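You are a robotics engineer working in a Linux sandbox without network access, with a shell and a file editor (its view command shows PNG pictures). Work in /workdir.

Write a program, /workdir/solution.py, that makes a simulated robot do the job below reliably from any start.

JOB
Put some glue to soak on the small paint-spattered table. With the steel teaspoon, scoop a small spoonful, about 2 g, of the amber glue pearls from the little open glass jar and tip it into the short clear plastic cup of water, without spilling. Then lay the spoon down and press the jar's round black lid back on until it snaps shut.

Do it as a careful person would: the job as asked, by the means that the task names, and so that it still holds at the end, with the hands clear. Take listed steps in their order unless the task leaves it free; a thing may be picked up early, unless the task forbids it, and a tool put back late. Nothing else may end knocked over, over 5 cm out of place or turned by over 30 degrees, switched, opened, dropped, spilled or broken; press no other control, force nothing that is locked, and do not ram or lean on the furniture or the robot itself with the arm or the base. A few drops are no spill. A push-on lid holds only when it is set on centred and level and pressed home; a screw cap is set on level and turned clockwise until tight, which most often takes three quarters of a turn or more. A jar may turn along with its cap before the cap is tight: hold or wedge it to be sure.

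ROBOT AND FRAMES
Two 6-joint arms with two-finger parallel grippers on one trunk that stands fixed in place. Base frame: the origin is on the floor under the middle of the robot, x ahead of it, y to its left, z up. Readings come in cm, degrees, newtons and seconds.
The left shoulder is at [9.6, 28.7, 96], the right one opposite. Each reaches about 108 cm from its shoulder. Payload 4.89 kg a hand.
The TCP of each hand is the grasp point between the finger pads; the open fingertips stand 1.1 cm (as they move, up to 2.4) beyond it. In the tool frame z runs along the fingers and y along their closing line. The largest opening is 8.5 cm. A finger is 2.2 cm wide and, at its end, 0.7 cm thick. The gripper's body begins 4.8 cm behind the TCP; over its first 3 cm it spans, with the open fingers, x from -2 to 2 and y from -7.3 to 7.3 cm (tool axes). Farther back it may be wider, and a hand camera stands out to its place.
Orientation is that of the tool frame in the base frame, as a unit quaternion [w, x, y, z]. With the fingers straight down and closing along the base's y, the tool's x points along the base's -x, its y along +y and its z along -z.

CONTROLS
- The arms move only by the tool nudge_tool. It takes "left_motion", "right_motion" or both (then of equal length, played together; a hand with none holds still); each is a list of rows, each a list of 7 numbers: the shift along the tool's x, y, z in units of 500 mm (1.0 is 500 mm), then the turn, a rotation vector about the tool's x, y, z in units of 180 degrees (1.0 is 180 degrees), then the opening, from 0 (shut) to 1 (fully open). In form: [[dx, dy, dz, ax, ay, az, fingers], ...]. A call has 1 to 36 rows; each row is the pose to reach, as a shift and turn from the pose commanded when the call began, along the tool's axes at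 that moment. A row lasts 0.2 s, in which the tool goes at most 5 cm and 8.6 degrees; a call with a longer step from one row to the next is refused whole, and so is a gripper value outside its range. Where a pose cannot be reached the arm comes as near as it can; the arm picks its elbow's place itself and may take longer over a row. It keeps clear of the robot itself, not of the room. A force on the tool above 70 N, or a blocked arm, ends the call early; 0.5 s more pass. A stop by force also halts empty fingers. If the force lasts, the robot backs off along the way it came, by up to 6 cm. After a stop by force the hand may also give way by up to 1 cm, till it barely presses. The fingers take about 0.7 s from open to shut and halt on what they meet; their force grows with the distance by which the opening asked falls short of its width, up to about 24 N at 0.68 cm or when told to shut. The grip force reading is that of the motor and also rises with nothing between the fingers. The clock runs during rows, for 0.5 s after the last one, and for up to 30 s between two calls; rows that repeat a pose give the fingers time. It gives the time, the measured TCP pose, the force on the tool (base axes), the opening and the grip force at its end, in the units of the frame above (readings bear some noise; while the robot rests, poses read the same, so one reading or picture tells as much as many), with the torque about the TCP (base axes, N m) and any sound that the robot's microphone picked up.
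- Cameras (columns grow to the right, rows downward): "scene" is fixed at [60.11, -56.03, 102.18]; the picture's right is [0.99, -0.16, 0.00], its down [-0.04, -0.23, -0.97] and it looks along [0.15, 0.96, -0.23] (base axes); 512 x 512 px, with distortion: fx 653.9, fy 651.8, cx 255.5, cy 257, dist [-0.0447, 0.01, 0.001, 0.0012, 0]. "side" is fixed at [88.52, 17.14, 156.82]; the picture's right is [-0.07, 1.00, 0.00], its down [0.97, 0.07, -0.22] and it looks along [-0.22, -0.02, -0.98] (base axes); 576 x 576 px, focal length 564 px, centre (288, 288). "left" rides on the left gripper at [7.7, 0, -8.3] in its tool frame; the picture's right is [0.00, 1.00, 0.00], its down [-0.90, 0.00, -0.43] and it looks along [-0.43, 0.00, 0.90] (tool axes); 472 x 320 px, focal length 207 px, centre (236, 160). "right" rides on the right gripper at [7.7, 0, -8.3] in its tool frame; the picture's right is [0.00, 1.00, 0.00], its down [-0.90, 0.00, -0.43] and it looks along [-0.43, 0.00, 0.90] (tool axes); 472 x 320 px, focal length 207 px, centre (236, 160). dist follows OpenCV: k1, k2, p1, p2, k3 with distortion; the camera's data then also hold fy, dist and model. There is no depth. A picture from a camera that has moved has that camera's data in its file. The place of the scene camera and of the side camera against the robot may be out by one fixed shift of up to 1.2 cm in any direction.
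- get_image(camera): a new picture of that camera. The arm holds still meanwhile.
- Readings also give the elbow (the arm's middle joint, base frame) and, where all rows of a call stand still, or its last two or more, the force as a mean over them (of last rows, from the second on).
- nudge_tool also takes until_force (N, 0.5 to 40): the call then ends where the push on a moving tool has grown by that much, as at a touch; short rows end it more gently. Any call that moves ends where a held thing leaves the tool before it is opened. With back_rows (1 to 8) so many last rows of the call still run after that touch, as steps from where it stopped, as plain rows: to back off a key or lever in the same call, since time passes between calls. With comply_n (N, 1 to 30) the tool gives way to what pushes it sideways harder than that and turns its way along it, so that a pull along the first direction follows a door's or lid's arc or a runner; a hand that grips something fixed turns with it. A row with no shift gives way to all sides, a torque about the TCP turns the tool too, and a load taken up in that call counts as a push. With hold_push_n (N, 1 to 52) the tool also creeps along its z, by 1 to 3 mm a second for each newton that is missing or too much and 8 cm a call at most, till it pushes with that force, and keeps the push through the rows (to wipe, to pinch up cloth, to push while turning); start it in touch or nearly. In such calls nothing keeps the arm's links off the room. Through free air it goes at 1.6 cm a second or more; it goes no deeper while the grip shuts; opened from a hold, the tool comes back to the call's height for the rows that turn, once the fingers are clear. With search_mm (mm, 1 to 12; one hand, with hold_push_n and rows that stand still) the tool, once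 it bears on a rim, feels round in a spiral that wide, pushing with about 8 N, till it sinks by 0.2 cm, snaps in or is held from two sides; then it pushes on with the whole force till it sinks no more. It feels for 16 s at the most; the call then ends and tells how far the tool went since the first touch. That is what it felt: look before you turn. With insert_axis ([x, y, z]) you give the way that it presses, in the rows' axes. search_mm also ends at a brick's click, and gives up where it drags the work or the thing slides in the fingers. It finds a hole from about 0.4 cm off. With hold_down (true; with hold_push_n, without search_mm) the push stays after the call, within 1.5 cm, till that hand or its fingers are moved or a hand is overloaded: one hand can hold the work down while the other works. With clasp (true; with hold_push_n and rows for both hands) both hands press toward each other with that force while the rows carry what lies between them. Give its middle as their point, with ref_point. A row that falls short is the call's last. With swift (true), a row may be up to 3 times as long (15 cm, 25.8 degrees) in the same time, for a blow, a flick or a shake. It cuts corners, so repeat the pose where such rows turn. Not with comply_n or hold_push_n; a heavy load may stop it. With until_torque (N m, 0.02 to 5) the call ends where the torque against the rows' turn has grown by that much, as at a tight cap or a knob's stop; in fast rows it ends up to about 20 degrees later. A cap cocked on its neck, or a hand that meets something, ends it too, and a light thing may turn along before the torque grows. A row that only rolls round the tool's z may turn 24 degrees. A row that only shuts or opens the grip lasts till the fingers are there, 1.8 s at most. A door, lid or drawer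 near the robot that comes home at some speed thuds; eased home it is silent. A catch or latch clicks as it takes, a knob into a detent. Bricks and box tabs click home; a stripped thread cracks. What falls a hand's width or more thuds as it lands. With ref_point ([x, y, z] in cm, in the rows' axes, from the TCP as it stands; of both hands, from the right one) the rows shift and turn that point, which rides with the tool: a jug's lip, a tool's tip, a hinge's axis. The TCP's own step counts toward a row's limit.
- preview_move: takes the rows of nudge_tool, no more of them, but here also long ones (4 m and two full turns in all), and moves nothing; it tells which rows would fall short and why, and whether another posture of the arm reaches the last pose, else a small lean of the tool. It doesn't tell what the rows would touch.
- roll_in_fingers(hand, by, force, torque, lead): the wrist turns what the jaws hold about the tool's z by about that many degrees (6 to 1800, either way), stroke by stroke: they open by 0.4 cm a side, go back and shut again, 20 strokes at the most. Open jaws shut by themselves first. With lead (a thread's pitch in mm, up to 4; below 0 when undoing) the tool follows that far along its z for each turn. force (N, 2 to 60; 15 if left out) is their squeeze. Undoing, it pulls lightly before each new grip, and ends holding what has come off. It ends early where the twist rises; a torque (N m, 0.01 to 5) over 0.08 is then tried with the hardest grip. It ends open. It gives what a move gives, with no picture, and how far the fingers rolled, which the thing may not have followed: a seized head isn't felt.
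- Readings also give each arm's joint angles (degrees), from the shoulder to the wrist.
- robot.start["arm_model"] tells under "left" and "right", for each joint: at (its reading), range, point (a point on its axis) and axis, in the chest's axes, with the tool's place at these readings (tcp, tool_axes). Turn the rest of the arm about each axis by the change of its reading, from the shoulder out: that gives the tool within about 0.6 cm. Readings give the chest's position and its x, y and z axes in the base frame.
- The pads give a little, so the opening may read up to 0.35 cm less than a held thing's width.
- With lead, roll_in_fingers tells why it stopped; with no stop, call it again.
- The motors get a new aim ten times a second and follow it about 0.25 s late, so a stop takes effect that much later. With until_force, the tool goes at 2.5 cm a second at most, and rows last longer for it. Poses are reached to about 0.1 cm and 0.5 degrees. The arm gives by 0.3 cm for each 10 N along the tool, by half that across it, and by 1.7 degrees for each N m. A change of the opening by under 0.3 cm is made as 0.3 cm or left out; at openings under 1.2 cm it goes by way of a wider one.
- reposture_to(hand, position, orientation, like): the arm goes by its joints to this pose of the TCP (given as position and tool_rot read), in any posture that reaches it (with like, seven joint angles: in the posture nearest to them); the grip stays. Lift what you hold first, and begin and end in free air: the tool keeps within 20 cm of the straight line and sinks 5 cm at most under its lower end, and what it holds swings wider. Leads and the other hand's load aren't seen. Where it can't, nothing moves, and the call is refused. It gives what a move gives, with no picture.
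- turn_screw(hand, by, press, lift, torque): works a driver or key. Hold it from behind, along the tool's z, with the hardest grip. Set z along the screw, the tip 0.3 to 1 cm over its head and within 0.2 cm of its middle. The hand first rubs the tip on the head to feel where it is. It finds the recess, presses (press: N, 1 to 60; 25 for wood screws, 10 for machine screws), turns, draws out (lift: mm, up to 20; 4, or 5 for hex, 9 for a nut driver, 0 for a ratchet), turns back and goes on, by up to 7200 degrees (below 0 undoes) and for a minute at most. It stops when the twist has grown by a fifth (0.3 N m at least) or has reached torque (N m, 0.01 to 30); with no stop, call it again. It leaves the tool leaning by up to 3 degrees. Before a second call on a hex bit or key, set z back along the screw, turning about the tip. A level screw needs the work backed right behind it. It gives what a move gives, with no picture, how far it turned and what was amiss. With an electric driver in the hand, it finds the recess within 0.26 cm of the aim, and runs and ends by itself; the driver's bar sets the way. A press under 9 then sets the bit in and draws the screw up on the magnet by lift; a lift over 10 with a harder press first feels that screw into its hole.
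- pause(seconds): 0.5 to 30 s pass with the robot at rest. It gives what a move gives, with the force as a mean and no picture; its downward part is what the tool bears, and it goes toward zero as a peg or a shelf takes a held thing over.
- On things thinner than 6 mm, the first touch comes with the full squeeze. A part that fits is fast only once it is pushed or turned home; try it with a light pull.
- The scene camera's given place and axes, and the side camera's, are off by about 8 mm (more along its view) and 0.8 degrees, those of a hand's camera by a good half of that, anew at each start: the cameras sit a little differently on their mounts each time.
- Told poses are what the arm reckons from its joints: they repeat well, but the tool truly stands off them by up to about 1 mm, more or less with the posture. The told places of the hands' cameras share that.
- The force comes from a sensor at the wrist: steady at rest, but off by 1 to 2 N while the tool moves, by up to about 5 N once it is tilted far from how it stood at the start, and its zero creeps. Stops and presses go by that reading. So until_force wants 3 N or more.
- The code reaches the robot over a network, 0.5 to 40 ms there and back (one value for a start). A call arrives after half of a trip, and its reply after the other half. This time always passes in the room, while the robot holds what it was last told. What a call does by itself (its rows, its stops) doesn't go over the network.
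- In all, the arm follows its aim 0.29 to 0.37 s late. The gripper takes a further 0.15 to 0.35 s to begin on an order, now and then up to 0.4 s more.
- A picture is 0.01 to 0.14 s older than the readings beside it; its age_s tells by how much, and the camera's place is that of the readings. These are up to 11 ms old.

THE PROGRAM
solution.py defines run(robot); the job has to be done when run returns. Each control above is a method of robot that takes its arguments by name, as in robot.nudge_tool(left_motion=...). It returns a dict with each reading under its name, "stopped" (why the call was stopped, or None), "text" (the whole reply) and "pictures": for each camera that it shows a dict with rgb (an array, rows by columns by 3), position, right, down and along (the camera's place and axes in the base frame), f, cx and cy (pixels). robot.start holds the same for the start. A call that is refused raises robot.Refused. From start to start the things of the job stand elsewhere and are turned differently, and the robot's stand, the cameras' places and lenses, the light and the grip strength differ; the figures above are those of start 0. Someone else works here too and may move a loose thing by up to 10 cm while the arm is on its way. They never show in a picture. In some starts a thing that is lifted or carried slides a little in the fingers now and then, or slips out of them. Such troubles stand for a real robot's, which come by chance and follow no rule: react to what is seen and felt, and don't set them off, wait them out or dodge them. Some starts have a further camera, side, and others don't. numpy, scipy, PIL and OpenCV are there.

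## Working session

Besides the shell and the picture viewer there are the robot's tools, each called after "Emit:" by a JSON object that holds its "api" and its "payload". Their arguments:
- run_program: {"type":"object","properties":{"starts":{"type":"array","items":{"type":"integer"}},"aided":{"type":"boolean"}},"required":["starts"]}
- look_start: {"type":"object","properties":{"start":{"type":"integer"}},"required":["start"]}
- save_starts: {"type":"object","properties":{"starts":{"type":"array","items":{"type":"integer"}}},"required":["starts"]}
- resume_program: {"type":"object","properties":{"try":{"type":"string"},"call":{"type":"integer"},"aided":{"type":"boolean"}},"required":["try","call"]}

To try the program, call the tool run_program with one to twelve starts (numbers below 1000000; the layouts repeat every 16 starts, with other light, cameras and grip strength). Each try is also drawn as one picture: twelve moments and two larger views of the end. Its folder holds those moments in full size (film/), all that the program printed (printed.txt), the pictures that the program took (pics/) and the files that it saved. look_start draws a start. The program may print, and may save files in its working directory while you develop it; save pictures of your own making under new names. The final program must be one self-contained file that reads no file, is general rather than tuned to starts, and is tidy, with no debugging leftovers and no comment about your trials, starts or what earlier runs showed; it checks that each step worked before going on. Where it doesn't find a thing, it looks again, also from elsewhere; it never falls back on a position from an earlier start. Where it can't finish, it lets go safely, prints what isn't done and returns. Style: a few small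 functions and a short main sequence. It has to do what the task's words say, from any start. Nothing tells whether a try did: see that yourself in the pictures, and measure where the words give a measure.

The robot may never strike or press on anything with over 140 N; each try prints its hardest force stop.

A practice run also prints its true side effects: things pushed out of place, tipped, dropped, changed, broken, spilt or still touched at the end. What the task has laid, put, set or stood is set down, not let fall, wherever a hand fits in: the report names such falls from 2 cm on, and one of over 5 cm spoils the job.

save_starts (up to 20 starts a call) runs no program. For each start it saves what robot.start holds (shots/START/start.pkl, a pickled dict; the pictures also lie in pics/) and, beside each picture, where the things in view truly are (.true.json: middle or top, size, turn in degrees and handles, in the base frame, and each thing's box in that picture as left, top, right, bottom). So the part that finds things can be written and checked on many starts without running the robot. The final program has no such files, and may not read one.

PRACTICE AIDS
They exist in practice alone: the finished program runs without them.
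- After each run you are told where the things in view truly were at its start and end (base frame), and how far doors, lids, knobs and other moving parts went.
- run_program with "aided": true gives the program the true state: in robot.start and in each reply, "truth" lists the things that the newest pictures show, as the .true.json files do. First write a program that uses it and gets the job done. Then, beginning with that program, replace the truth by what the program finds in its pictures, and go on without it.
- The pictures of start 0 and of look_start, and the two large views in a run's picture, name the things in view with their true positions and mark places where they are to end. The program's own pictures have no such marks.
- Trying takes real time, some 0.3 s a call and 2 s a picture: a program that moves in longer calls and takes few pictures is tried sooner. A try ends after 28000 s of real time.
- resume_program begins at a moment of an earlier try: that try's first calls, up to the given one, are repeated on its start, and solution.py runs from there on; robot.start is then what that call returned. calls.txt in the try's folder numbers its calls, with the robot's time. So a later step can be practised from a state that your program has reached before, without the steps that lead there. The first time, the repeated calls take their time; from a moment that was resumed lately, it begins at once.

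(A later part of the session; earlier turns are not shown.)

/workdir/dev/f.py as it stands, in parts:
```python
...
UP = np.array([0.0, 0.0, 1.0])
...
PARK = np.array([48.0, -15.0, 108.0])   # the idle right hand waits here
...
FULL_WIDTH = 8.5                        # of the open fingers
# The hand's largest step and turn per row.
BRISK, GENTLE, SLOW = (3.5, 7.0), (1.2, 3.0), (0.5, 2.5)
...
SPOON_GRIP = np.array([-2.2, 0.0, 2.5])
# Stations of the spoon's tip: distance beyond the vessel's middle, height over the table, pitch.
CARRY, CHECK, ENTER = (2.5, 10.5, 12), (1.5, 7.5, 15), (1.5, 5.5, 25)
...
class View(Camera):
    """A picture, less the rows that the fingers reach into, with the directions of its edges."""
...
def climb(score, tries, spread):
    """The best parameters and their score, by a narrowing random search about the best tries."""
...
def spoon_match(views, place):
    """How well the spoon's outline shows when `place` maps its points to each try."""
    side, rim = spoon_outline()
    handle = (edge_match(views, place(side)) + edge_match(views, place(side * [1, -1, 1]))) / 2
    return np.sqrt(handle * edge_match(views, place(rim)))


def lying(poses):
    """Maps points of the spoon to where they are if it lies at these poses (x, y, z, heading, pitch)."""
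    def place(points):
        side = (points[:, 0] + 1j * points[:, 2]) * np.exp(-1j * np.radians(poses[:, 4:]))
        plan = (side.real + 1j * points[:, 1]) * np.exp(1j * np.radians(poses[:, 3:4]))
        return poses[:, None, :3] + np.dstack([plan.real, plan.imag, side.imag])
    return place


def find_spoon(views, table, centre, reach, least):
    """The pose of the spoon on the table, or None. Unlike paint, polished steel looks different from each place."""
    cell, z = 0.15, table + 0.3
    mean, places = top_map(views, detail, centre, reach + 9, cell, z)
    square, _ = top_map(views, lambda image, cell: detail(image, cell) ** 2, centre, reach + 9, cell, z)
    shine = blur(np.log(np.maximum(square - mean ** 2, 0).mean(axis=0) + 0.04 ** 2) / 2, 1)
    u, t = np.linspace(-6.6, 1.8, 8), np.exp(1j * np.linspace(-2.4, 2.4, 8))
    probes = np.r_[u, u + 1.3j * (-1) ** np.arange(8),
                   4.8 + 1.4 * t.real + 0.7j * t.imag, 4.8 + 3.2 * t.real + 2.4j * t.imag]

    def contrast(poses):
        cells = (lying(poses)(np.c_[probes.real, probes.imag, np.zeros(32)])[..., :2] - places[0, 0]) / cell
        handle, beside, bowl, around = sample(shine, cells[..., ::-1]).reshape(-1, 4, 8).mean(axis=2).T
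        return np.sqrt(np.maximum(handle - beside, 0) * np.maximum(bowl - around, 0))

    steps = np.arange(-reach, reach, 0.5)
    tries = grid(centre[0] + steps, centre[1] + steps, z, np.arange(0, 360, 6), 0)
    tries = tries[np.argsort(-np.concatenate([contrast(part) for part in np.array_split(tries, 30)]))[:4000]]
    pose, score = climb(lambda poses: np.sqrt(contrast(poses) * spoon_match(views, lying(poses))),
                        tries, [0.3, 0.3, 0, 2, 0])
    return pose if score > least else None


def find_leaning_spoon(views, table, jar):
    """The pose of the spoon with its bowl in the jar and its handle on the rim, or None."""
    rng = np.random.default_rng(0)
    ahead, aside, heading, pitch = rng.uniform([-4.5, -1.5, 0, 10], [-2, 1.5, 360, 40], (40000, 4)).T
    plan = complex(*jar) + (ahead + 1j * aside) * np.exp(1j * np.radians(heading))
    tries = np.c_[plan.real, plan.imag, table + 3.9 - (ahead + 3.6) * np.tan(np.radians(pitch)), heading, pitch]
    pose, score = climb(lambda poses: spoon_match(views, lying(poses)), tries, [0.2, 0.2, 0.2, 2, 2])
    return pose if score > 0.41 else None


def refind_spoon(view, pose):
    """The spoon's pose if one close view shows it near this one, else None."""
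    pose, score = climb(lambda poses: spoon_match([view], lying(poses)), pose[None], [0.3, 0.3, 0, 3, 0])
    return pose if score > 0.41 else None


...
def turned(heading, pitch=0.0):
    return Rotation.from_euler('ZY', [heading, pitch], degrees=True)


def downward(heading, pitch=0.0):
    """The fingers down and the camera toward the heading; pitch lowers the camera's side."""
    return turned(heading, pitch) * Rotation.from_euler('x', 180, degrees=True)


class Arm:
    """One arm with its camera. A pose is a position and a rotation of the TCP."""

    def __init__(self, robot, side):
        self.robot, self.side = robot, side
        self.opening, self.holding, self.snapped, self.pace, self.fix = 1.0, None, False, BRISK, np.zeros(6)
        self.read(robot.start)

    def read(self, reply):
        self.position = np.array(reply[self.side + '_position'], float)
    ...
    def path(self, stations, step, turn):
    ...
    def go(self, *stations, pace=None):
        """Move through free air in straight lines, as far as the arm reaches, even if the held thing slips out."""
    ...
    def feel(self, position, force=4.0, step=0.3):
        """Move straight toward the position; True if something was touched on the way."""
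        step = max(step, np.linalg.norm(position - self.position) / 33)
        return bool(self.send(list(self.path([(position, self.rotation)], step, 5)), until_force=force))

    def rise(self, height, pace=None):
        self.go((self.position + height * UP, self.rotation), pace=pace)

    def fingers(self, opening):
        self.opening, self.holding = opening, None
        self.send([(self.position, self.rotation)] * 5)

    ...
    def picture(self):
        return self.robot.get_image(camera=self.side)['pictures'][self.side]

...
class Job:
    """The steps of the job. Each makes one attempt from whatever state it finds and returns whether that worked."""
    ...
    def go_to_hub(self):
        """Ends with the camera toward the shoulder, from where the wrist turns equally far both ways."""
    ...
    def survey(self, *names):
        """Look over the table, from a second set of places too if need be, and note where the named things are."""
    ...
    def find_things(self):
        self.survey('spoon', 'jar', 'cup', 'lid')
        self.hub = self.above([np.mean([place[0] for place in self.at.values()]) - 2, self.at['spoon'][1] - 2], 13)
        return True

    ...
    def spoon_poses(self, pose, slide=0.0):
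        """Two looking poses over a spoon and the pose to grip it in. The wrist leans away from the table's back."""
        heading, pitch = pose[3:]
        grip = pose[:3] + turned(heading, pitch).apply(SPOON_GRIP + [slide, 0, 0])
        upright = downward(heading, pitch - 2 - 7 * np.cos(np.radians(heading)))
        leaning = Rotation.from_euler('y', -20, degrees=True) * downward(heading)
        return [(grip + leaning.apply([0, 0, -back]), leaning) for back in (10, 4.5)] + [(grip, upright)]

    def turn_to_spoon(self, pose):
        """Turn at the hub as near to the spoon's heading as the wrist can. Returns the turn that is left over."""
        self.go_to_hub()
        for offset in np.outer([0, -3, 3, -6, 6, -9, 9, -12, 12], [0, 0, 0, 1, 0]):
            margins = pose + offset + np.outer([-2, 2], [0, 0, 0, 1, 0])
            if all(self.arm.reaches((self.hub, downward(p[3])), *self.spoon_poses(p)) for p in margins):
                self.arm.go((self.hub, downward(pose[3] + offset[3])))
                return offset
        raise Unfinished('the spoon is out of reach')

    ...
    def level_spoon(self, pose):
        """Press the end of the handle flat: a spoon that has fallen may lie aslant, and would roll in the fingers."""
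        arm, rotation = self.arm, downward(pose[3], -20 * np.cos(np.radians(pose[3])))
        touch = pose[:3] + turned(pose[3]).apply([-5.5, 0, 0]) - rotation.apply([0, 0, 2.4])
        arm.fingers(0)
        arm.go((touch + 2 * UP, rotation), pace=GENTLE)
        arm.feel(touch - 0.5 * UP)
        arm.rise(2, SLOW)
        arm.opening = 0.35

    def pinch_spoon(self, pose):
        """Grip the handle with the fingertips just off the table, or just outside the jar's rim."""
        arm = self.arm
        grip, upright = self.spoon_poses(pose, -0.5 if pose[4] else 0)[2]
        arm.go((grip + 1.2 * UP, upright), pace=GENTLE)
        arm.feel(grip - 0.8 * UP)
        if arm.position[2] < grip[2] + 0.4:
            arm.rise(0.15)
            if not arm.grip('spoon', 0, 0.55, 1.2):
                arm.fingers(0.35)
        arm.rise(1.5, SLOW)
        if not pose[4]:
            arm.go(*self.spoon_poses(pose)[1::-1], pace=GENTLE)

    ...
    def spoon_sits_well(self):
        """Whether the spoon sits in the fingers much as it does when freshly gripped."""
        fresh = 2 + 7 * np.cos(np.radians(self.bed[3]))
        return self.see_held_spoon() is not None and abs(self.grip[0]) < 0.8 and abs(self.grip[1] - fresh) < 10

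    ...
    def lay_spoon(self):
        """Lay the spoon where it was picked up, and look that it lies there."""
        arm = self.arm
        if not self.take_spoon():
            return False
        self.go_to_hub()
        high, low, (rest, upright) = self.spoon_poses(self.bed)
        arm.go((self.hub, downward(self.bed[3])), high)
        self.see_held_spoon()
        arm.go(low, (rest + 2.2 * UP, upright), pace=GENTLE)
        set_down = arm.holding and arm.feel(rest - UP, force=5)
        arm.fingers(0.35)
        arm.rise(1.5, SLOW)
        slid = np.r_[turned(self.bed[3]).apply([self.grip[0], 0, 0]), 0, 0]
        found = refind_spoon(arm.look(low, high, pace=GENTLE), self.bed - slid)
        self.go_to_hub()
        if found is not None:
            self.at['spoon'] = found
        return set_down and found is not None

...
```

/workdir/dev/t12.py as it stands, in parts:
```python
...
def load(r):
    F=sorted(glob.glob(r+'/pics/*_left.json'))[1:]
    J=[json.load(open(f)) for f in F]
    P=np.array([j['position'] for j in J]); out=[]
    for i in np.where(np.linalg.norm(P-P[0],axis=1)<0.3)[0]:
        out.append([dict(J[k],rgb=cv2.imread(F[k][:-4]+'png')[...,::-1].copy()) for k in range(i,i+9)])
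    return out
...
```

```bash
cd /workdir && cat > dev/t13.py <<'E'
import sys,pickle,re; sys.path.insert(0,'dev')
from f import *
def over(poses): return lambda pts: lying(poses)(np.c_[pts[:,:2],1.58-pts[:,2]-.052*pts[:,0]])
for r in sys.argv[1:]:
    sh,fix,z,_=pickle.load(open(r+'/shots.pkl','rb'))
    L=[np.array(m.split(),float) for m in re.findall(r'spoon look \[(.*?)\]',open(r+'/log.txt').read())]
    S=[s for s in sh if s[0] in('spoon','laid')]; i=0; o=[]
    while i<len(S):
        n=2 if S[i][0]=='spoon' and i+1<len(S) and S[i+1][0]=='spoon' and S[i+1][2][2]<S[i][2][2]-2 else 1
        V=[View(s[1],fix) for s in S[i:i+n]]; p=L[i+n-1]
        if len(p)==5 and p[4]==0:
            a=climb(lambda q: spoon_match(V,lying(q)),p[None],[.3,.3,0,3,0]); b=climb(lambda q: spoon_match(V,over(q)),p[None],[.3,.3,0,3,0])
            o.append('%s%.2f/%.2f'%('' if n==2 else 'L',a[1],b[1]))
        i+=n
    print(r[5:],*o)
E
python3 dev/t13.py runs/045_* runs/043_* runs/042_* runs/040_* runs/039_start7[0-9]
```

```text
045_start86 1.12/0.89 0.89/0.72 0.97/0.76 L0.95/0.80
045_start87 1.04/0.89 L0.75/0.77
045_start96 0.84/0.75 0.66/0.72 0.66/0.68 L0.54/0.59 0.46/0.46 0.53/0.53 L0.77/0.59 0.76/0.68 0.86/0.71 L0.66/0.56
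045_start97 0.76/0.59 L0.56/0.53 0.56/0.52 0.89/0.60 L0.82/0.69
043_start80 L0.33/0.24 0.91/0.74 L1.16/1.01
043_start81 L0.48/0.53 0.88/0.61 L0.85/0.61
043_start82 L0.24/0.20 0.92/0.56 L0.99/0.66
043_start84 L0.38/0.36 0.79/0.69 L0.68/0.67
042_start75 1.15/0.88 L1.16/1.01 1.13/0.93 1.11/0.90 L1.25/1.09
042_start80 0.83/0.73 L1.01/0.85
042_start81 0.84/0.62 L0.87/0.69
042_start82 0.85/0.55 L0.90/0.62
042_start83 0.90/0.65 L0.99/0.69
042_start84 0.76/0.64 L0.78/0.74
042_start85 0.88/0.65 L0.98/0.75
042_start91 1.09/0.88 L0.83/0.87
040_start72 1.05/0.72 0.73/0.62 1.02/0.73 1.03/0.69 1.02/0.77 L1.15/0.82 1.06/0.68 1.06/0.68 L1.09/0.80 1.08/0.71 1.12/0.75 L1.01/0.88
040_start76 0.76/0.61 L0.80/0.71 0.81/0.62 0.78/0.60 L0.81/0.73 0.81/0.60 0.82/0.64 L0.74/0.73
040_start77 1.18/1.06 L1.27/1.15 1.15/0.95 1.19/0.94 L1.41/1.20 1.32/0.99 1.28/1.03 L1.31/1.17
040_start78 0.99/0.83 L0.93/0.80 0.94/0.79 0.95/0.82 L0.92/0.84 0.87/0.74 0.83/0.73 L0.98/0.88
039_start70 0.90/0.83 L0.82/0.92
039_start71 0.97/0.78 L1.02/0.92 1.06/0.90 1.06/0.90 L1.00/0.97 1.00/0.85 0.97/0.88 L1.04/0.92 0.92/0.82 0.94/0.82 L1.06/0.98 1.11/0.97 0.93/0.85 L1.09/0.99 1.03/0.86 0.97/0.83 L0.98/0.90
039_start72 1.07/0.74 L1.09/0.92
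039_start73 0.76/0.48 L0.87/0.59
039_start74 0.72/0.67 L0.97/0.71
039_start75 1.17/0.92
039_start76 0.87/0.68 L0.80/0.73
039_start77 1.21/1.01 L1.30/1.18
039_start78 0.92/0.79 L0.28/0.25 0.92/0.90 0.98/0.84 L0.89/0.87
039_start79 1.03/0.72 0.65/0.55 0.97/0.77 L1.10/0.85
```

```bash
cd /workdir && python3 - <<'E'
t = open('dev/final_044.py').read()
def rep(a, b):
    global t
    assert t.count(a) == 1, (t.count(a), a)
    t = t.replace(a, b)
rep('''    """Maps points of the spoon to where they are if it lies at these poses (x, y, z, heading, pitch)."""
    def place(points):
        side = (points[:, 0] + 1j * points[:, 2]) * np.exp(-1j * np.radians(poses[:, 4:]))
''', '''    """Maps points of the spoon to where they are if it lies at these poses (x, y, z, heading, pitch, overturned)."""
    def place(points):
        height = np.where(poses[:, 5:], 1.58 - 0.05 * points[:, 0] - points[:, 2], points[:, 2])
        side = (points[:, 0] + 1j * height) * np.exp(-1j * np.radians(poses[:, 4:5]))
''')
rep("z, np.arange(0, 360, 6), 0)", "z, np.arange(0, 360, 6), 0, 0)")
rep('''                        tries, [0.3, 0.3, 0, 2, 0])
    return pose if score > least else None
''', '''                        tries, SPOON_SPREAD)
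    (_, upright), (other, overturned) = (climb(lambda poses: spoon_match(views, lying(poses)),
                                               np.r_[pose[:5], side][None], SPOON_SPREAD) for side in (0, 1))
    if overturned > 1.07 * upright:
        pose, score = other, score * np.sqrt(overturned / upright)
    return pose if score > least else None
''')
rep("heading, pitch]\n    pose, score = climb(lambda poses: spoon_match(views, lying(poses)), tries, [0.2, 0.2, 0.2, 2, 2])",
    "heading, pitch, 0 * pitch]\n    pose, score = climb(lambda poses: spoon_match(views, lying(poses)), tries, [0.2, 0.2, 0.2, 2, 2, 0])")
rep("pose[None], [0.3, 0.3, 0, 3, 0])", "pose[None], SPOON_SPREAD)")
rep("# Stations of the spoon's tip", "SPOON_SPREAD = [0.3, 0.3, 0, 3, 0, 0]   # of the search for its pose on the table\n# Stations of the spoon's tip")
rep("heading, pitch = pose[3:]", "heading, pitch = pose[3:5]")
rep("upright = downward(heading, pitch - 2 - 7 * np.cos(np.radians(heading)))", "upright = downward(heading, pitch - fresh_pitch(heading))")
rep("        fresh = 2 + 7 * np.cos(np.radians(self.bed[3]))\n", "        fresh = fresh_pitch(self.bed[3])\n")
rep('''class Arm:
''', '''def fresh_pitch(heading):
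    """How far the spoon points down in the fingers when gripped at this heading."""
    return 4.5 + 4.5 * np.cos(np.radians(heading))


class Arm:
''')
t = t.replace("[0, 0, 0, 1, 0])", "[0, 0, 0, 1, 0, 0])")
rep("[self.grip[0], 0, 0]), 0, 0]", "[self.grip[0], 0, 0]), 0, 0, 0]")
open('dev/f.py', 'w').write(t)
E
cat > dev/dbg.py <<'E'

# ---- logging wrapper (development only)
import builtins, pickle, functools
LOG = open('log.txt', 'w'); NOW = [0]; SC = []; SHOTS = []; TRUE = [None]
def log(*a): builtins.print('%4.0f' % NOW[0], *a, file=LOG, flush=True)
def fm(v):
    if isinstance(v, (np.ndarray, float, np.floating)): return str(np.round(v, 2))
    return str(v)
_climb = climb
def climb(*a):
    r = _climb(*a); SC.append(round(float(r[1]), 2)); return r
def _wrap(name):
    f = globals()[name]
    def g(*a, **k):
        SC.clear(); r = f(*a, **k); log(' ', name, *[x for x in a if isinstance(x, str)], fm(r), SC or ''); return r
    globals()[name] = g
for _n in ('find_spoon', 'find_leaning_spoon', 'refind_spoon', 'find_grip', 'grams_in_bowl', 'has_shifted', 'find_round'): _wrap(_n)
def _meth(cls, name):
    f = getattr(cls, name, None)
    if f is None: return
    def g(self, *a, **k):
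        r = f(self, *a, **k); arm = getattr(self, 'arm', self)
        log(name, *[x for x in a if isinstance(x, str)], '->', fm(r), 'w%.2f' % arm.width, np.round(arm.position, 1), TRUE[0] or ''); return r
    setattr(cls, name, g)
for _n in ('take_spoon', 'turn_over', 'level_spoon', 'scoop', 'pour', 'lay_spoon', 'take_lid', 'put_lid_back', 'set_lid', 'press_lid'): _meth(Job, _n)
for _n in ('grip', 'feel'): _meth(Arm, _n)
_read = Arm.read
def _r(self, reply):
    was = self.holding; _read(self, reply); NOW[0] = reply['time']
    if was and not self.holding: log('SLIPPED', was, self.width, np.round(self.position, 1))
    if self.fell_short: log('SHORT', np.round(self.position, 1))
    if self.side == 'left' and 'truth' in reply:
        t = reply['truth']['things'] if isinstance(reply['truth'], dict) else reply['truth']
        for s in t:
            if s['name'] == 'teaspoon': TRUE[0] = 'TRUE %s yaw %s tilt %s mid %s' % (s['centre'], s['yaw'], s.get('tilt'), np.round(self.rotation.inv().apply(s['centre'] - self.position), 2))
Arm.read = _r
_run = run
def run(robot):
    globals()['print'] = lambda *a: (log(*a), builtins.print(*a))
    _run(robot)
E
cat > dev/e20.py <<'E'

def roll_trial(job, pose, lean, back, slide, rest=0.0):
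    arm = job.arm
    grip, upright = job.spoon_poses(pose, slide)[2]
    upright = downward(pose[3])
    foot = grip - SPOON_GRIP[2] * UP
    def at(angle, height):
        r = upright * Rotation.from_euler('x', angle, degrees=True)
        return foot + height * UP - r.apply([0, 0, 2.4]), r
    arm.opening = 0.22
    arm.go(at(0, 5), at(lean, 4), at(lean, 2.2), pace=GENTLE)
    arm.feel(at(lean, 0)[0]); arm.picture()
    arm.rise(0.1)
    arm.grip('spoon', 0, 0.2, 1.2); arm.picture()
    arm.go(at(lean, 2.2), at(back, 2.2), pace=SLOW); arm.picture(); log('rolled', arm.width, TRUE[0])
    arm.feel(at(back, 0)[0]); arm.fingers(0.35); arm.rise(1.5, SLOW); arm.go(at(0, 8), pace=GENTLE); arm.picture(); log('RESULT', lean, back, slide, TRUE[0])

def run(robot):
    job = Job(robot); arm = job.arm
    Arm(robot, 'right').go((PARK, downward(180)))
    job.find_things()
    pose = job.at['spoon']
    def truth():
        t = robot.get_image(camera='left')['truth']; t = t['things'] if isinstance(t, dict) else t
        s = [s for s in t if s['name'] == 'teaspoon'][0]
        return np.r_[s['centre'][:2], pose[2], s['yaw'], 0, s.get('tilt', 0) > 90], s.get('tilt', 0)
    offset = job.turn_to_spoon(pose)
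    arm.go(job.spoon_poses(pose + offset)[0])
    away = np.array([-1, 1, 0.0]); side = np.sign(downward(pose[3]).apply([0, 1, 0]) @ away)
    for lean in (25, 18, 25, 30, 18, 25, 12, 25, 20, 25):
        p, tilt = truth(); log('BEFORE tilt', tilt)
        if p[5]: roll_trial(job, p, side * lean, 0, -2.3)
        else: roll_trial(job, p, side * 25, -side * 25, -0.3)
E
cat dev/f.py dev/dbg.py dev/e20.py > solution.py; python3 -c "import solution"; rm -f log.txt
```

```text
(no output)
```

Emit:
{"api": "run_program", "payload": {"starts": [82,84], "aided": true}}

```text
start 82: the program ran to its end; ended at 275 s after 171 calls; force stops 0; side effects: none; picture: runs/046_start82/film.png
truly, at the start (base frame, cm): teaspoon middle [76.3, 35.3, 67.1], turned 160.0 degrees; glue pearls jar middle [67.3, 21.2, 68.5], turned -92.0 degrees; plastic water cup middle [68.0, 11.0, 69.9], turned -90.0 degrees; pale lily slat middle [59.1, 65.9, 98.1], turned 0.0 degrees; grape slat middle [67.9, 65.9, 98.0], turned 0.0 degrees; square-headed lily slat middle [50.6, 65.9, 98.2], turned 0.0 degrees; coppered lily slat middle [42.5, 65.9, 97.9], turned 0.0 degrees; paint rag middle [68.3, 45.6, 67.9], its own corners [[60.0, 44.1, 65.7], [73.7, 41.1, 66.4], [76.0, 46.0, 66.4], [63.0, 49.4, 66.1]], 36% lying open; water lily slat middle [34.5, 65.9, 97.9], turned 0.0 degrees; rinsing mug middle [76.0, 52.4, 69.6], turned 135.0 degrees; laurel slat middle [26.8, 65.8, 97.6], turned 0.0 degrees; plastic palette middle [79.3, 37.0, 66.2], turned -90.0 degrees; picture card middle [98.8, 41.8, 84.5], turned -90.0 degrees; fine brush middle [98.0, 37.3, 84.9], turned 77.0 degrees; silvered olive slat middle [19.0, 65.8, 97.5], turned 0.0 degrees; wicker basket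 middle [99.2, 41.1, 79.2], turned -88.0 degrees
truly, at the end (base frame, cm): teaspoon middle [74.7, 33.1, 67.1], turned 131.0 degrees; glue pearls jar middle [67.3, 21.2, 68.5], turned -92.0 degrees; plastic water cup middle [68.0, 11.0, 69.9], turned -90.0 degrees; plastic palette middle [79.5, 36.9, 66.2], turned -90.0 degrees; glue pearls lid middle [83.0, 19.0, 66.6], turned -90.0 degrees; paint rag middle [68.3, 45.6, 67.9], its own corners [[60.0, 44.0, 65.7], [73.7, 41.3, 66.3], [76.0, 46.0, 66.4], [63.0, 49.4, 66.1]], 35% lying open; rinsing mug middle [76.0, 52.4, 69.6], turned 135.0 degrees; fine brush middle [90.9, 17.7, 66.2], turned 94.0 degrees; dark blue pot lid middle [99.6, 33.3, 73.6], turned -92.0 degrees; fine brush middle [98.0, 37.3, 84.9], turned 77.0 degrees; green earth pot lid middle [99.6, 25.6, 73.6], turned -88.0 degrees; dark blue paint pot middle [99.6, 33.3, 70.6], turned -92.0 degrees; red pot lid middle [99.6, 39.2, 73.6], turned -89.0 degrees; green earth paint pot middle [99.6, 25.6, 70.6], turned -88.0 degrees; fine brush middle [92.8, 15.4, 66.4], turned 87.0 degrees; red paint pot middle [99.6, 39.2, 70.6], turned -89.0 degrees

start 84: the program ran to its end; ended at 228 s after 165 calls; force stops 0; side effects: none; picture: runs/046_start84/film.png
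truly, at the start (base frame, cm): teaspoon middle [78.8, 36.0, 67.0], turned 18.0 degrees; glue pearls jar middle [71.7, 22.8, 68.5], turned 72.0 degrees; plastic water cup middle [73.4, 12.7, 69.9], turned -173.0 degrees; pale lily slat middle [64.1, 65.9, 98.1], turned 0.0 degrees; grape slat middle [72.9, 65.9, 98.0], turned 0.0 degrees; square-headed lily slat middle [55.6, 65.9, 98.2], turned 0.0 degrees; coppered lily slat middle [47.5, 65.9, 97.9], turned 0.0 degrees; paint rag middle [73.3, 45.6, 67.9], its own corners [[65.0, 44.1, 65.7], [78.7, 41.1, 66.4], [81.0, 46.0, 66.4], [68.0, 49.4, 66.1]], 36% lying open; rinsing mug middle [81.0, 52.4, 69.6], turned 135.0 degrees; plastic palette middle [84.3, 37.0, 66.2], turned -90.0 degrees; fine brush middle [103.0, 37.3, 84.9], turned 77.0 degrees; picture card middle [103.8, 41.8, 84.5], turned -90.0 degrees; wicker basket middle [104.2, 41.1, 79.2], turned -88.0 degrees; glue pearls lid middle [88.0, 19.0, 66.6], turned -90.0 degrees; raw sienna pot lid middle [104.6, 51.1, 73.6], turned -88.0 degrees
truly, at the end (base frame, cm): teaspoon middle [80.2, 25.9, 66.9], turned 6.0 degrees; glue pearls jar middle [71.4, 22.3, 68.5], turned 70.0 degrees; plastic water cup middle [73.4, 12.7, 69.9], turned -173.0 degrees; plastic palette middle [85.6, 34.8, 66.2], turned -88.0 degrees; glue pearls lid middle [88.0, 19.0, 66.6], turned -90.0 degrees; paint rag middle [73.4, 44.9, 67.8], its own corners [[65.2, 42.1, 65.7], [78.9, 39.5, 66.1], [81.0, 46.0, 66.4], [68.0, 49.4, 66.1]], 42% lying open; fine brush middle [95.9, 17.7, 66.2], turned 94.0 degrees; fine brush middle [97.8, 15.4, 66.4], turned 87.0 degrees; rinsing mug middle [81.0, 52.4, 69.6], turned 135.0 degrees; fine brush middle [99.3, 14.9, 66.3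], turned 87.0 degrees; green earth pot lid middle [104.6, 25.6, 73.6], turned -88.0 degrees; green earth paint pot middle [104.6, 25.6, 70.6], turned -88.0 degrees; dark blue pot lid middle [104.6, 33.3, 73.6], turned -92.0 degrees; violet pot lid middle [104.6, 19.7, 73.6], turned -91.0 degrees; fine brush middle [100.5, 13.2, 66.3], turned 87.0 degrees; dark blue paint pot middle [104.6, 33.3, 70.6], turned -92.0 degrees
```

```bash
cd /workdir && cp dev/final_044.py solution.py; for s in 82 84; do echo == $s; grep -v "find_" runs/046_start$s/log.txt | sed 's/TRUE//; s/mid.*//' | cut -c1-130; done
```

```text
== 82
  40 BEFORE tilt 1
  47 feel -> True w1.85 [79.  35.4 69.2]  [76.3, 35.3, 67.1] yaw 160.0 tilt 1 
  50 grip spoon -> False w0.00 [79.  35.4 69.4]  [76.3, 35.1, 67.1] yaw 159.0 tilt 5 
  56 rolled 0.0  [76.2, 35.1, 67.1] yaw 159.0 tilt 5 
  58 feel -> True w0.00 [78.3 33.5 69.6]  [76.3, 35.1, 67.1] yaw 159.0 tilt 1 
  64 RESULT 25.0 -25.0 -0.3  [76.2, 34.9, 67.1] yaw 159.0 tilt 13 
  64 BEFORE tilt 13
  70 feel -> True w1.89 [78.9 34.9 69.2]  [76.2, 34.9, 67.1] yaw 159.0 tilt 13 
  73 grip spoon -> False w0.00 [79.  35.  69.4]  [76.2, 34.9, 67.1] yaw 155.0 tilt 16 
  79 rolled 0.0  [76.2, 34.9, 67.1] yaw 155.0 tilt 18 
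  81 feel -> True w0.00 [78.2 33.  69.5]  [76.2, 34.9, 67.1] yaw 155.0 tilt 1 
  87 RESULT 25.0 -25.0 -0.3  [76.2, 34.8, 67.1] yaw 155.0 tilt 13 
  87 BEFORE tilt 13
  93 feel -> True w1.89 [78.9 34.7 69.2]  [76.2, 34.8, 67.1] yaw 155.0 tilt 13 
  96 grip spoon -> False w0.00 [79.  34.7 69.4]  [76.1, 34.7, 67.1] yaw 152.0 tilt 5 
 102 rolled 0.0  [76.1, 34.6, 67.1] yaw 152.0 tilt 1 
 104 feel -> True w0.00 [78.  32.8 69.6]  [76.0, 34.6, 67.1] yaw 152.0 tilt 2 
 110 RESULT 25.0 -25.0 -0.3  [76.0, 34.5, 67.1] yaw 152.0 tilt 13 
 110 BEFORE tilt 13
 116 feel -> True w1.89 [78.7 34.2 69.2]  [76.0, 34.5, 67.1] yaw 152.0 tilt 13 
 120 grip spoon -> False w0.00 [78.7 34.2 69.4]  [76.0, 34.4, 67.1] yaw 149.0 tilt 5 
 126 rolled 0.0  [75.9, 34.3, 67.1] yaw 148.0 tilt 3 
 128 feel -> True w0.00 [77.7 32.4 69.6]  [75.9, 34.3, 67.1] yaw 149.0 tilt 1 
 134 RESULT 25.0 -25.0 -0.3  [75.8, 34.2, 67.1] yaw 148.0 tilt 13 
 134 BEFORE tilt 13
 140 feel -> True w1.89 [78.5 33.8 69.2]  [75.9, 34.2, 67.1] yaw 148.0 tilt 13 
 143 grip spoon -> False w0.00 [78.6 33.8 69.4]  [75.8, 34.1, 67.1] yaw 145.0 tilt 2 
 149 rolled 0.0  [75.7, 34.0, 67.1] yaw 145.0 tilt 1 
 151 feel -> True w0.00 [77.4 32.  69.6]  [75.7, 34.0, 67.1] yaw 145.0 tilt 1 
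 158 RESULT 25.0 -25.0 -0.3  [75.6, 33.9, 67.1] yaw 145.0 tilt 13 
 158 BEFORE tilt 13
 164 feel -> True w1.89 [78.2 33.3 69.2]  [75.6, 33.9, 67.1] yaw 145.0 tilt 13 
 167 grip spoon -> False w0.00 [78.3 33.3 69.4]  [75.5, 33.8, 67.1] yaw 143.0 tilt 12 
 172 rolled 0.0  [75.4, 33.7, 67.1] yaw 143.0 tilt 13 
 174 feel -> True w0.00 [77.  31.6 69.6]  [75.4, 33.8, 67.1] yaw 143.0 tilt 13 
 181 RESULT 25.0 -25.0 -0.3  [75.4, 33.8, 67.1] yaw 143.0 tilt 13 
 181 BEFORE tilt 13
 187 feel -> True w1.89 [78.1 33.1 69.2]  [75.5, 33.8, 67.1] yaw 143.0 tilt 13 
 190 grip spoon -> False w0.00 [78.1 33.1 69.4]  [75.4, 33.7, 67.1] yaw 140.0 tilt 5 
 196 rolled 0.0  [75.4, 33.7, 67.1] yaw 140.0 tilt 5 
 198 feel -> True w0.00 [76.8 31.4 69.6]  [75.4, 33.7, 67.1] yaw 140.0 tilt 3 
 205 RESULT 25.0 -25.0 -0.3  [75.5, 33.9, 67.1] yaw 140.0 tilt 18 
 205 BEFORE tilt 18
 210 feel -> True w1.89 [78.1 33.1 69.2]  [75.5, 33.9, 67.1] yaw 140.0 tilt 18 
 214 grip spoon -> False w0.00 [78.1 33.  69.4]  [75.3, 33.7, 67.1] yaw 139.0 tilt 5 
 220 rolled 0.0  [75.3, 33.7, 67.1] yaw 139.0 tilt 5 
 222 feel -> True w0.00 [76.8 31.5 69.6]  [75.3, 33.7, 67.1] yaw 139.0 tilt 4 
 228 RESULT 25.0 -25.0 -0.3  [75.2, 33.6, 67.1] yaw 139.0 tilt 13 
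 228 BEFORE tilt 13
 234 feel -> True w1.89 [77.8 32.7 69.2]  [75.2, 33.5, 67.1] yaw 139.0 tilt 13 
 237 grip spoon -> False w0.00 [77.8 32.7 69.4]  [75.1, 33.5, 67.1] yaw 135.0 tilt 4 
 243 rolled 0.0  [75.1, 33.5, 67.1] yaw 135.0 tilt 5 
 245 feel -> True w0.00 [76.4 31.2 69.6]  [75.1, 33.5, 67.1] yaw 135.0 tilt 3 
 252 RESULT 25.0 -25.0 -0.3  [75.0, 33.3, 67.1] yaw 135.0 tilt 13 
 252 BEFORE tilt 13
 258 feel -> True w1.89 [77.5 32.3 69.2]  [75.0, 33.3, 67.1] yaw 135.0 tilt 13 
 261 grip spoon -> False w0.00 [77.5 32.3 69.3]  [74.9, 33.2, 67.1] yaw 131.0 tilt 4 
 266 rolled 0.0  [74.9, 33.2, 67.1] yaw 131.0 tilt 5 
 268 feel -> True w0.00 [76.1 30.8 69.5]  [74.9, 33.2, 67.1] yaw 131.0 tilt 2 
 275 RESULT 25.0 -25.0 -0.3  [74.7, 33.1, 67.1] yaw 131.0 tilt 13 
== 84
  44 BEFORE tilt 1
  51 SHORT [76.2 36.1 69.1]
  51 feel -> True w1.86 [76.2 36.1 69.1]  [78.9, 36.0, 67.0] yaw 18.0 tilt 1 
  54 grip spoon -> True w0.27 [76.1 36.  68.9]  [78.6, 36.5, 67.4] yaw 32.0 tilt 66 
  60 rolled 0.27  [78.8, 35.9, 69.6] yaw 23.0 tilt 115 
  62 feel -> True w0.27 [76.7 34.3 69.1]  [78.8, 35.9, 67.9] yaw 24.0 tilt 115 
  69 RESULT -25.0 25.0 -0.3  [79.0, 35.2, 67.1] yaw 17.0 tilt 177 
  69 BEFORE tilt 177
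  74 feel -> True w1.86 [74.5 34.6 69. ]  [79.1, 35.2, 67.1] yaw 17.0 tilt 177 
  78 grip spoon -> True w0.87 [74.5 34.6 69.1]  [79.0, 35.3, 67.1] yaw 15.0 tilt 176 
  81 rolled 0.87  [79.0, 35.3, 68.9] yaw 16.0 tilt 159 
  83 feel -> False w0.87 [74.6 33.8 68.7]  [79.0, 35.2, 67.1] yaw 15.0 tilt 152 
  89 RESULT -18.0 0 -2.3  [79.0, 35.4, 67.1] yaw 18.0 tilt 177 
  89 BEFORE tilt 177
  96 feel -> True w1.82 [74.4 35.  69. ]  [79.0, 35.4, 67.1] yaw 18.0 tilt 177 
  99 grip spoon -> True w0.87 [74.4 35.  69.2]  [78.9, 35.5, 67.1] yaw 15.0 tilt 177 
 103 rolled 0.87  [78.9, 35.4, 68.7] yaw 15.0 tilt 153 
 106 feel -> False w0.30 [74.7 33.9 68.8]  [79.0, 35.2, 67.4] yaw 10.0 tilt 87 
 111 RESULT -25.0 0 -2.3  [79.2, 33.8, 67.1] yaw 2.0 tilt 5 
 111 BEFORE tilt 5
 113 SHORT [76.  33.6 74.8]
 118 feel -> True w1.86 [76.6 34.4 69.6]  [79.3, 33.9, 67.1] yaw 2.0 tilt 5 
 121 grip spoon -> False w0.00 [76.5 34.4 69.7]  [79.3, 33.9, 67.1] yaw 2.0 tilt 5 
 122 SHORT [76.6 34.3 69.8]
 122 rolled 0.0  [79.3, 33.9, 67.1] yaw 2.0 tilt 5 
 123 feel -> True w0.00 [76.6 33.9 69.6]  [79.4, 33.7, 67.1] yaw 2.0 tilt 4 
 128 SHORT [76.6 33.7 72.1]
 128 RESULT -25.0 25.0 -0.3  [79.6, 32.3, 67.0] yaw 4.0 tilt 1 
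 128 BEFORE tilt 1
 130 SHORT [76.8 33.4 72.5]
 133 feel -> True w1.86 [76.9 33.1 69.6]  [79.7, 32.3, 67.1] yaw 4.0 tilt 4 
 136 grip spoon -> False w0.00 [77.  33.2 69.7]  [79.7, 32.3, 67.0] yaw 4.0 tilt 1 
 137 SHORT [77.  32.9 69.8]
 137 rolled 0.0  [79.7, 32.3, 67.0] yaw 4.0 tilt 1 
 139 feel -> True w0.00 [77.  32.3 69.5]  [79.8, 32.1, 67.1] yaw 4.0 tilt 4 
 144 SHORT [77.  32.  73.3]
 144 RESULT -25.0 25.0 -0.3  [79.8, 31.9, 67.1] yaw 5.0 tilt 5 
 144 BEFORE tilt 5
 145 SHORT [77.3 31.7 73.6]
 150 feel -> True w1.86 [77.3 32.5 68.7]  [79.8, 32.1, 67.0] yaw 4.0 tilt 1 
 153 grip spoon -> True w0.80 [77.3 32.5 68.8]  [79.8, 32.8, 67.1] yaw 6.0 tilt 14 
 154 SHORT [77.3 32.3 69. ]
 154 rolled 0.8  [79.8, 32.6, 67.3] yaw 7.0 tilt 16 
 156 feel -> True w0.80 [77.4 31.2 68.8]  [79.8, 31.5, 67.1] yaw 6.0 tilt 17 
 161 SHORT [77.4 31.4 74.5]
 161 RESULT -25.0 25.0 -0.3  [79.8, 31.6, 67.1] yaw 6.0 tilt 1 
 161 BEFORE tilt 1
 162 SHORT [77.3 31.1 73.8]
 166 feel -> True w1.82 [77.3 32.2 68.7]  [79.8, 31.9, 67.0] yaw 4.0 tilt 1 
 169 grip spoon -> True w0.27 [77.3 32.2 68.8]  [79.8, 32.2, 67.4] yaw -3.0 tilt 86 
 171 SHORT [77.2 32.  69.1]
 171 rolled 0.27  [79.8, 32.0, 67.7] yaw -1.0 tilt 89 
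 172 feel -> True w0.27 [77.4 31.  68.9]  [79.9, 31.0, 67.4] yaw -1.0 tilt 88 
 178 RESULT -25.0 25.0 -0.3  [79.8, 30.0, 67.1] yaw -10.0 tilt 18 
 178 BEFORE tilt 18
 180 SHORT [77.4 31.2 76.8]
 186 feel -> True w1.86 [77.5 31.3 69.7]  [79.8, 30.0, 67.1] yaw -10.0 tilt 17 
 189 grip spoon -> False w0.00 [77.5 31.3 69.8]  [79.8, 30.0, 67.1] yaw -10.0 tilt 18 
 190 SHORT [77.4 31.2 69.8]
 190 rolled 0.0  [79.8, 30.0, 67.1] yaw -10.0 tilt 18 
 191 feel -> True w0.00 [77.4 30.7 69.6]  [79.8, 29.8, 67.1] yaw -10.0 tilt 4 
 196 SHORT [77.4 30.6 71.3]
 196 RESULT -25.0 25.0 -0.3  [80.0, 28.5, 67.1] yaw -7.0 tilt 18 
 196 BEFORE tilt 18
 197 SHORT [77.4 30.4 71.5]
 200 feel -> True w1.86 [77.6 30.  69.7]  [80.0, 28.5, 67.1] yaw -7.0 tilt 14 
 203 grip spoon -> False w0.00 [77.6 30.  69.8]  [80.0, 28.5, 67.1] yaw -7.0 tilt 18 
 204 SHORT [77.6 29.8 69.8]
 204 rolled 0.0  [80.0, 28.5, 67.1] yaw -7.0 tilt 18 
 205 feel -> True w0.00 [77.5 29.1 69.5]  [80.1, 28.2, 67.0] yaw -7.0 tilt 1 
 210 SHORT [77.5 29.  71.4]
 210 RESULT -25.0 25.0 -0.3  [80.2, 26.8, 67.1] yaw 5.0 tilt 18 
 210 BEFORE tilt 18
 212 SHORT [77.7 26.7 73.5]
 216 feel -> True w1.86 [77.6 27.4 68.9]  [80.2, 26.8, 67.0] yaw 5.0 tilt 18 
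 219 grip spoon -> True w0.80 [77.6 27.3 69. ]  [80.2, 27.3, 67.1] yaw 6.0 tilt 5 
 220 SHORT [77.6 27.2 69.2]
 220 rolled 0.8  [80.2, 27.2, 67.3] yaw 7.0 tilt 7 
 222 feel -> True w0.80 [77.8 26.4 69. ]  [80.3, 26.4, 67.1] yaw 7.0 tilt 6 
 228 RESULT -25.0 25.0 -0.3  [80.2, 25.9, 66.9] yaw 6.0 tilt 18 
```

```bash
cd /workdir && python3 - <<'E'
t = open('dev/f.py').read()
def rep(a, b):
    global t
    assert t.count(a) == 1, (t.count(a), a)
    t = t.replace(a, b)
rep('''    def pinch_spoon(self, pose):
''', '''    def turn_over(self, pose):
        """Fingers that close aslant roll the handle onto its edge, from where the spoon sinks onto its back."""
        arm, heading = self.arm, (pose[3] - 90) % 180 + 90
        spot, across = pose[:3] + turned(pose[3]).apply([-4.5, 0, 0]), turned(heading).apply([0, 1, 0])[:2]

        def crowding(side):
            return side * across @ [3, 1] + 3 * (np.linalg.norm(spot[:2] + 9 * side * across - self.at['jar']) < 8)

        def fingertips(height, lean):
            rotation = downward(heading, -10 * np.cos(np.radians(heading))) * Rotation.from_euler('x', lean, degrees=True)
            return spot + height * UP - rotation.apply([0, 0, FINGERTIP]), rotation

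        lean, arm.opening = -30 * min((-1, 1), key=crowding), 0.22
        self.go_to_hub()
        arm.go((self.hub, downward(heading)), fingertips(8, 0), fingertips(5, lean))
        arm.feel(fingertips(0, lean)[0])
        arm.fingers(0)
        arm.go(fingertips(2.5, lean), fingertips(2.5, 0), pace=SLOW)
        arm.feel(fingertips(0, 0)[0])
        arm.fingers(0.35)
        arm.rise(3, SLOW)

    def pinch_spoon(self, pose):
''')
rep("rotation.apply([0, 0, 2.4])", "rotation.apply([0, 0, FINGERTIP])")
rep("# The hand's largest step", "FINGERTIP = 2.4                         # beyond the TCP, with the fingers nearly shut\n# The hand's largest step")
open('dev/f.py', 'w').write(t)
E
cat > dev/e21.py <<'E'

def overturn(job, pose):
    arm, heading = job.arm, (pose[3] - 90) % 180 + 90
    spot, across = pose[:3] + turned(pose[3]).apply([-1.2, 0, 0]), turned(heading).apply([0, 1, 0])[:2]
    def at(height, lean):
        r = downward(heading) * Rotation.from_euler('x', lean, degrees=True)
        return spot + height * UP - r.apply([0, 0, 2.4]), r
    lean = -25 * min((-1, 1), key=lambda s: s * across @ [3, -1]); arm.opening = 0.17
    job.go_to_hub(); arm.go((job.hub, downward(heading)), at(8, 0), at(4, lean)); arm.feel(at(0, lean)[0]); arm.fingers(0); w = arm.width
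    arm.go(at(2.5, lean), at(2.5, -0.8 * lean), pace=SLOW); arm.feel(at(0, -0.8 * lean)[0]); arm.fingers(0.35); arm.rise(3, SLOW); arm.go(at(8, 0))
    log('GEN', w)

def run(robot):
    job = Job(robot); arm = job.arm
    Arm(robot, 'right').go((PARK, downward(180)))
    job.find_things()
    z = job.at['spoon'][2]
    def truth():
        t = robot.get_image(camera='left')['truth']; t = t['things'] if isinstance(t, dict) else t
        s = [s for s in t if s['name'] == 'teaspoon'][0]
        return np.r_[s['centre'][:2], z, s['yaw'], 0, s.get('tilt', 0) > 90], s.get('tilt', 0)
    seen = 0
    for _ in range(8):
        p, tilt = truth(); log('BEFORE tilt', tilt, p)
        if p[5]:
            if seen < 2:
                seen += 1
                try: job.survey('spoon'); q = job.at['spoon']; log('SEEN', np.round(q - p, 2)); p = q if q[5] else p
                except Unfinished as e: log('NOTSEEN', e)
            job.turn_over(p)
        else: overturn(job, p)
    log('BEFORE tilt', truth()[1])
E
python3 - <<'E'
import sys; sys.path.insert(0,'/workdir/dev')
from f import *
for h in (180,120,250):
    r=downward(h)*Rotation.from_euler('x',-30,degrees=True); print(h,'wrist dir . across',np.round(-r.apply([0,0,1])[:2]@turned(h).apply([0,1,0])[:2],2))
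E
cat dev/f.py dev/dbg.py dev/e21.py > solution.py
```

```text
180 wrist dir . across 0.5
120 wrist dir . across 0.5
250 wrist dir . across 0.5
```

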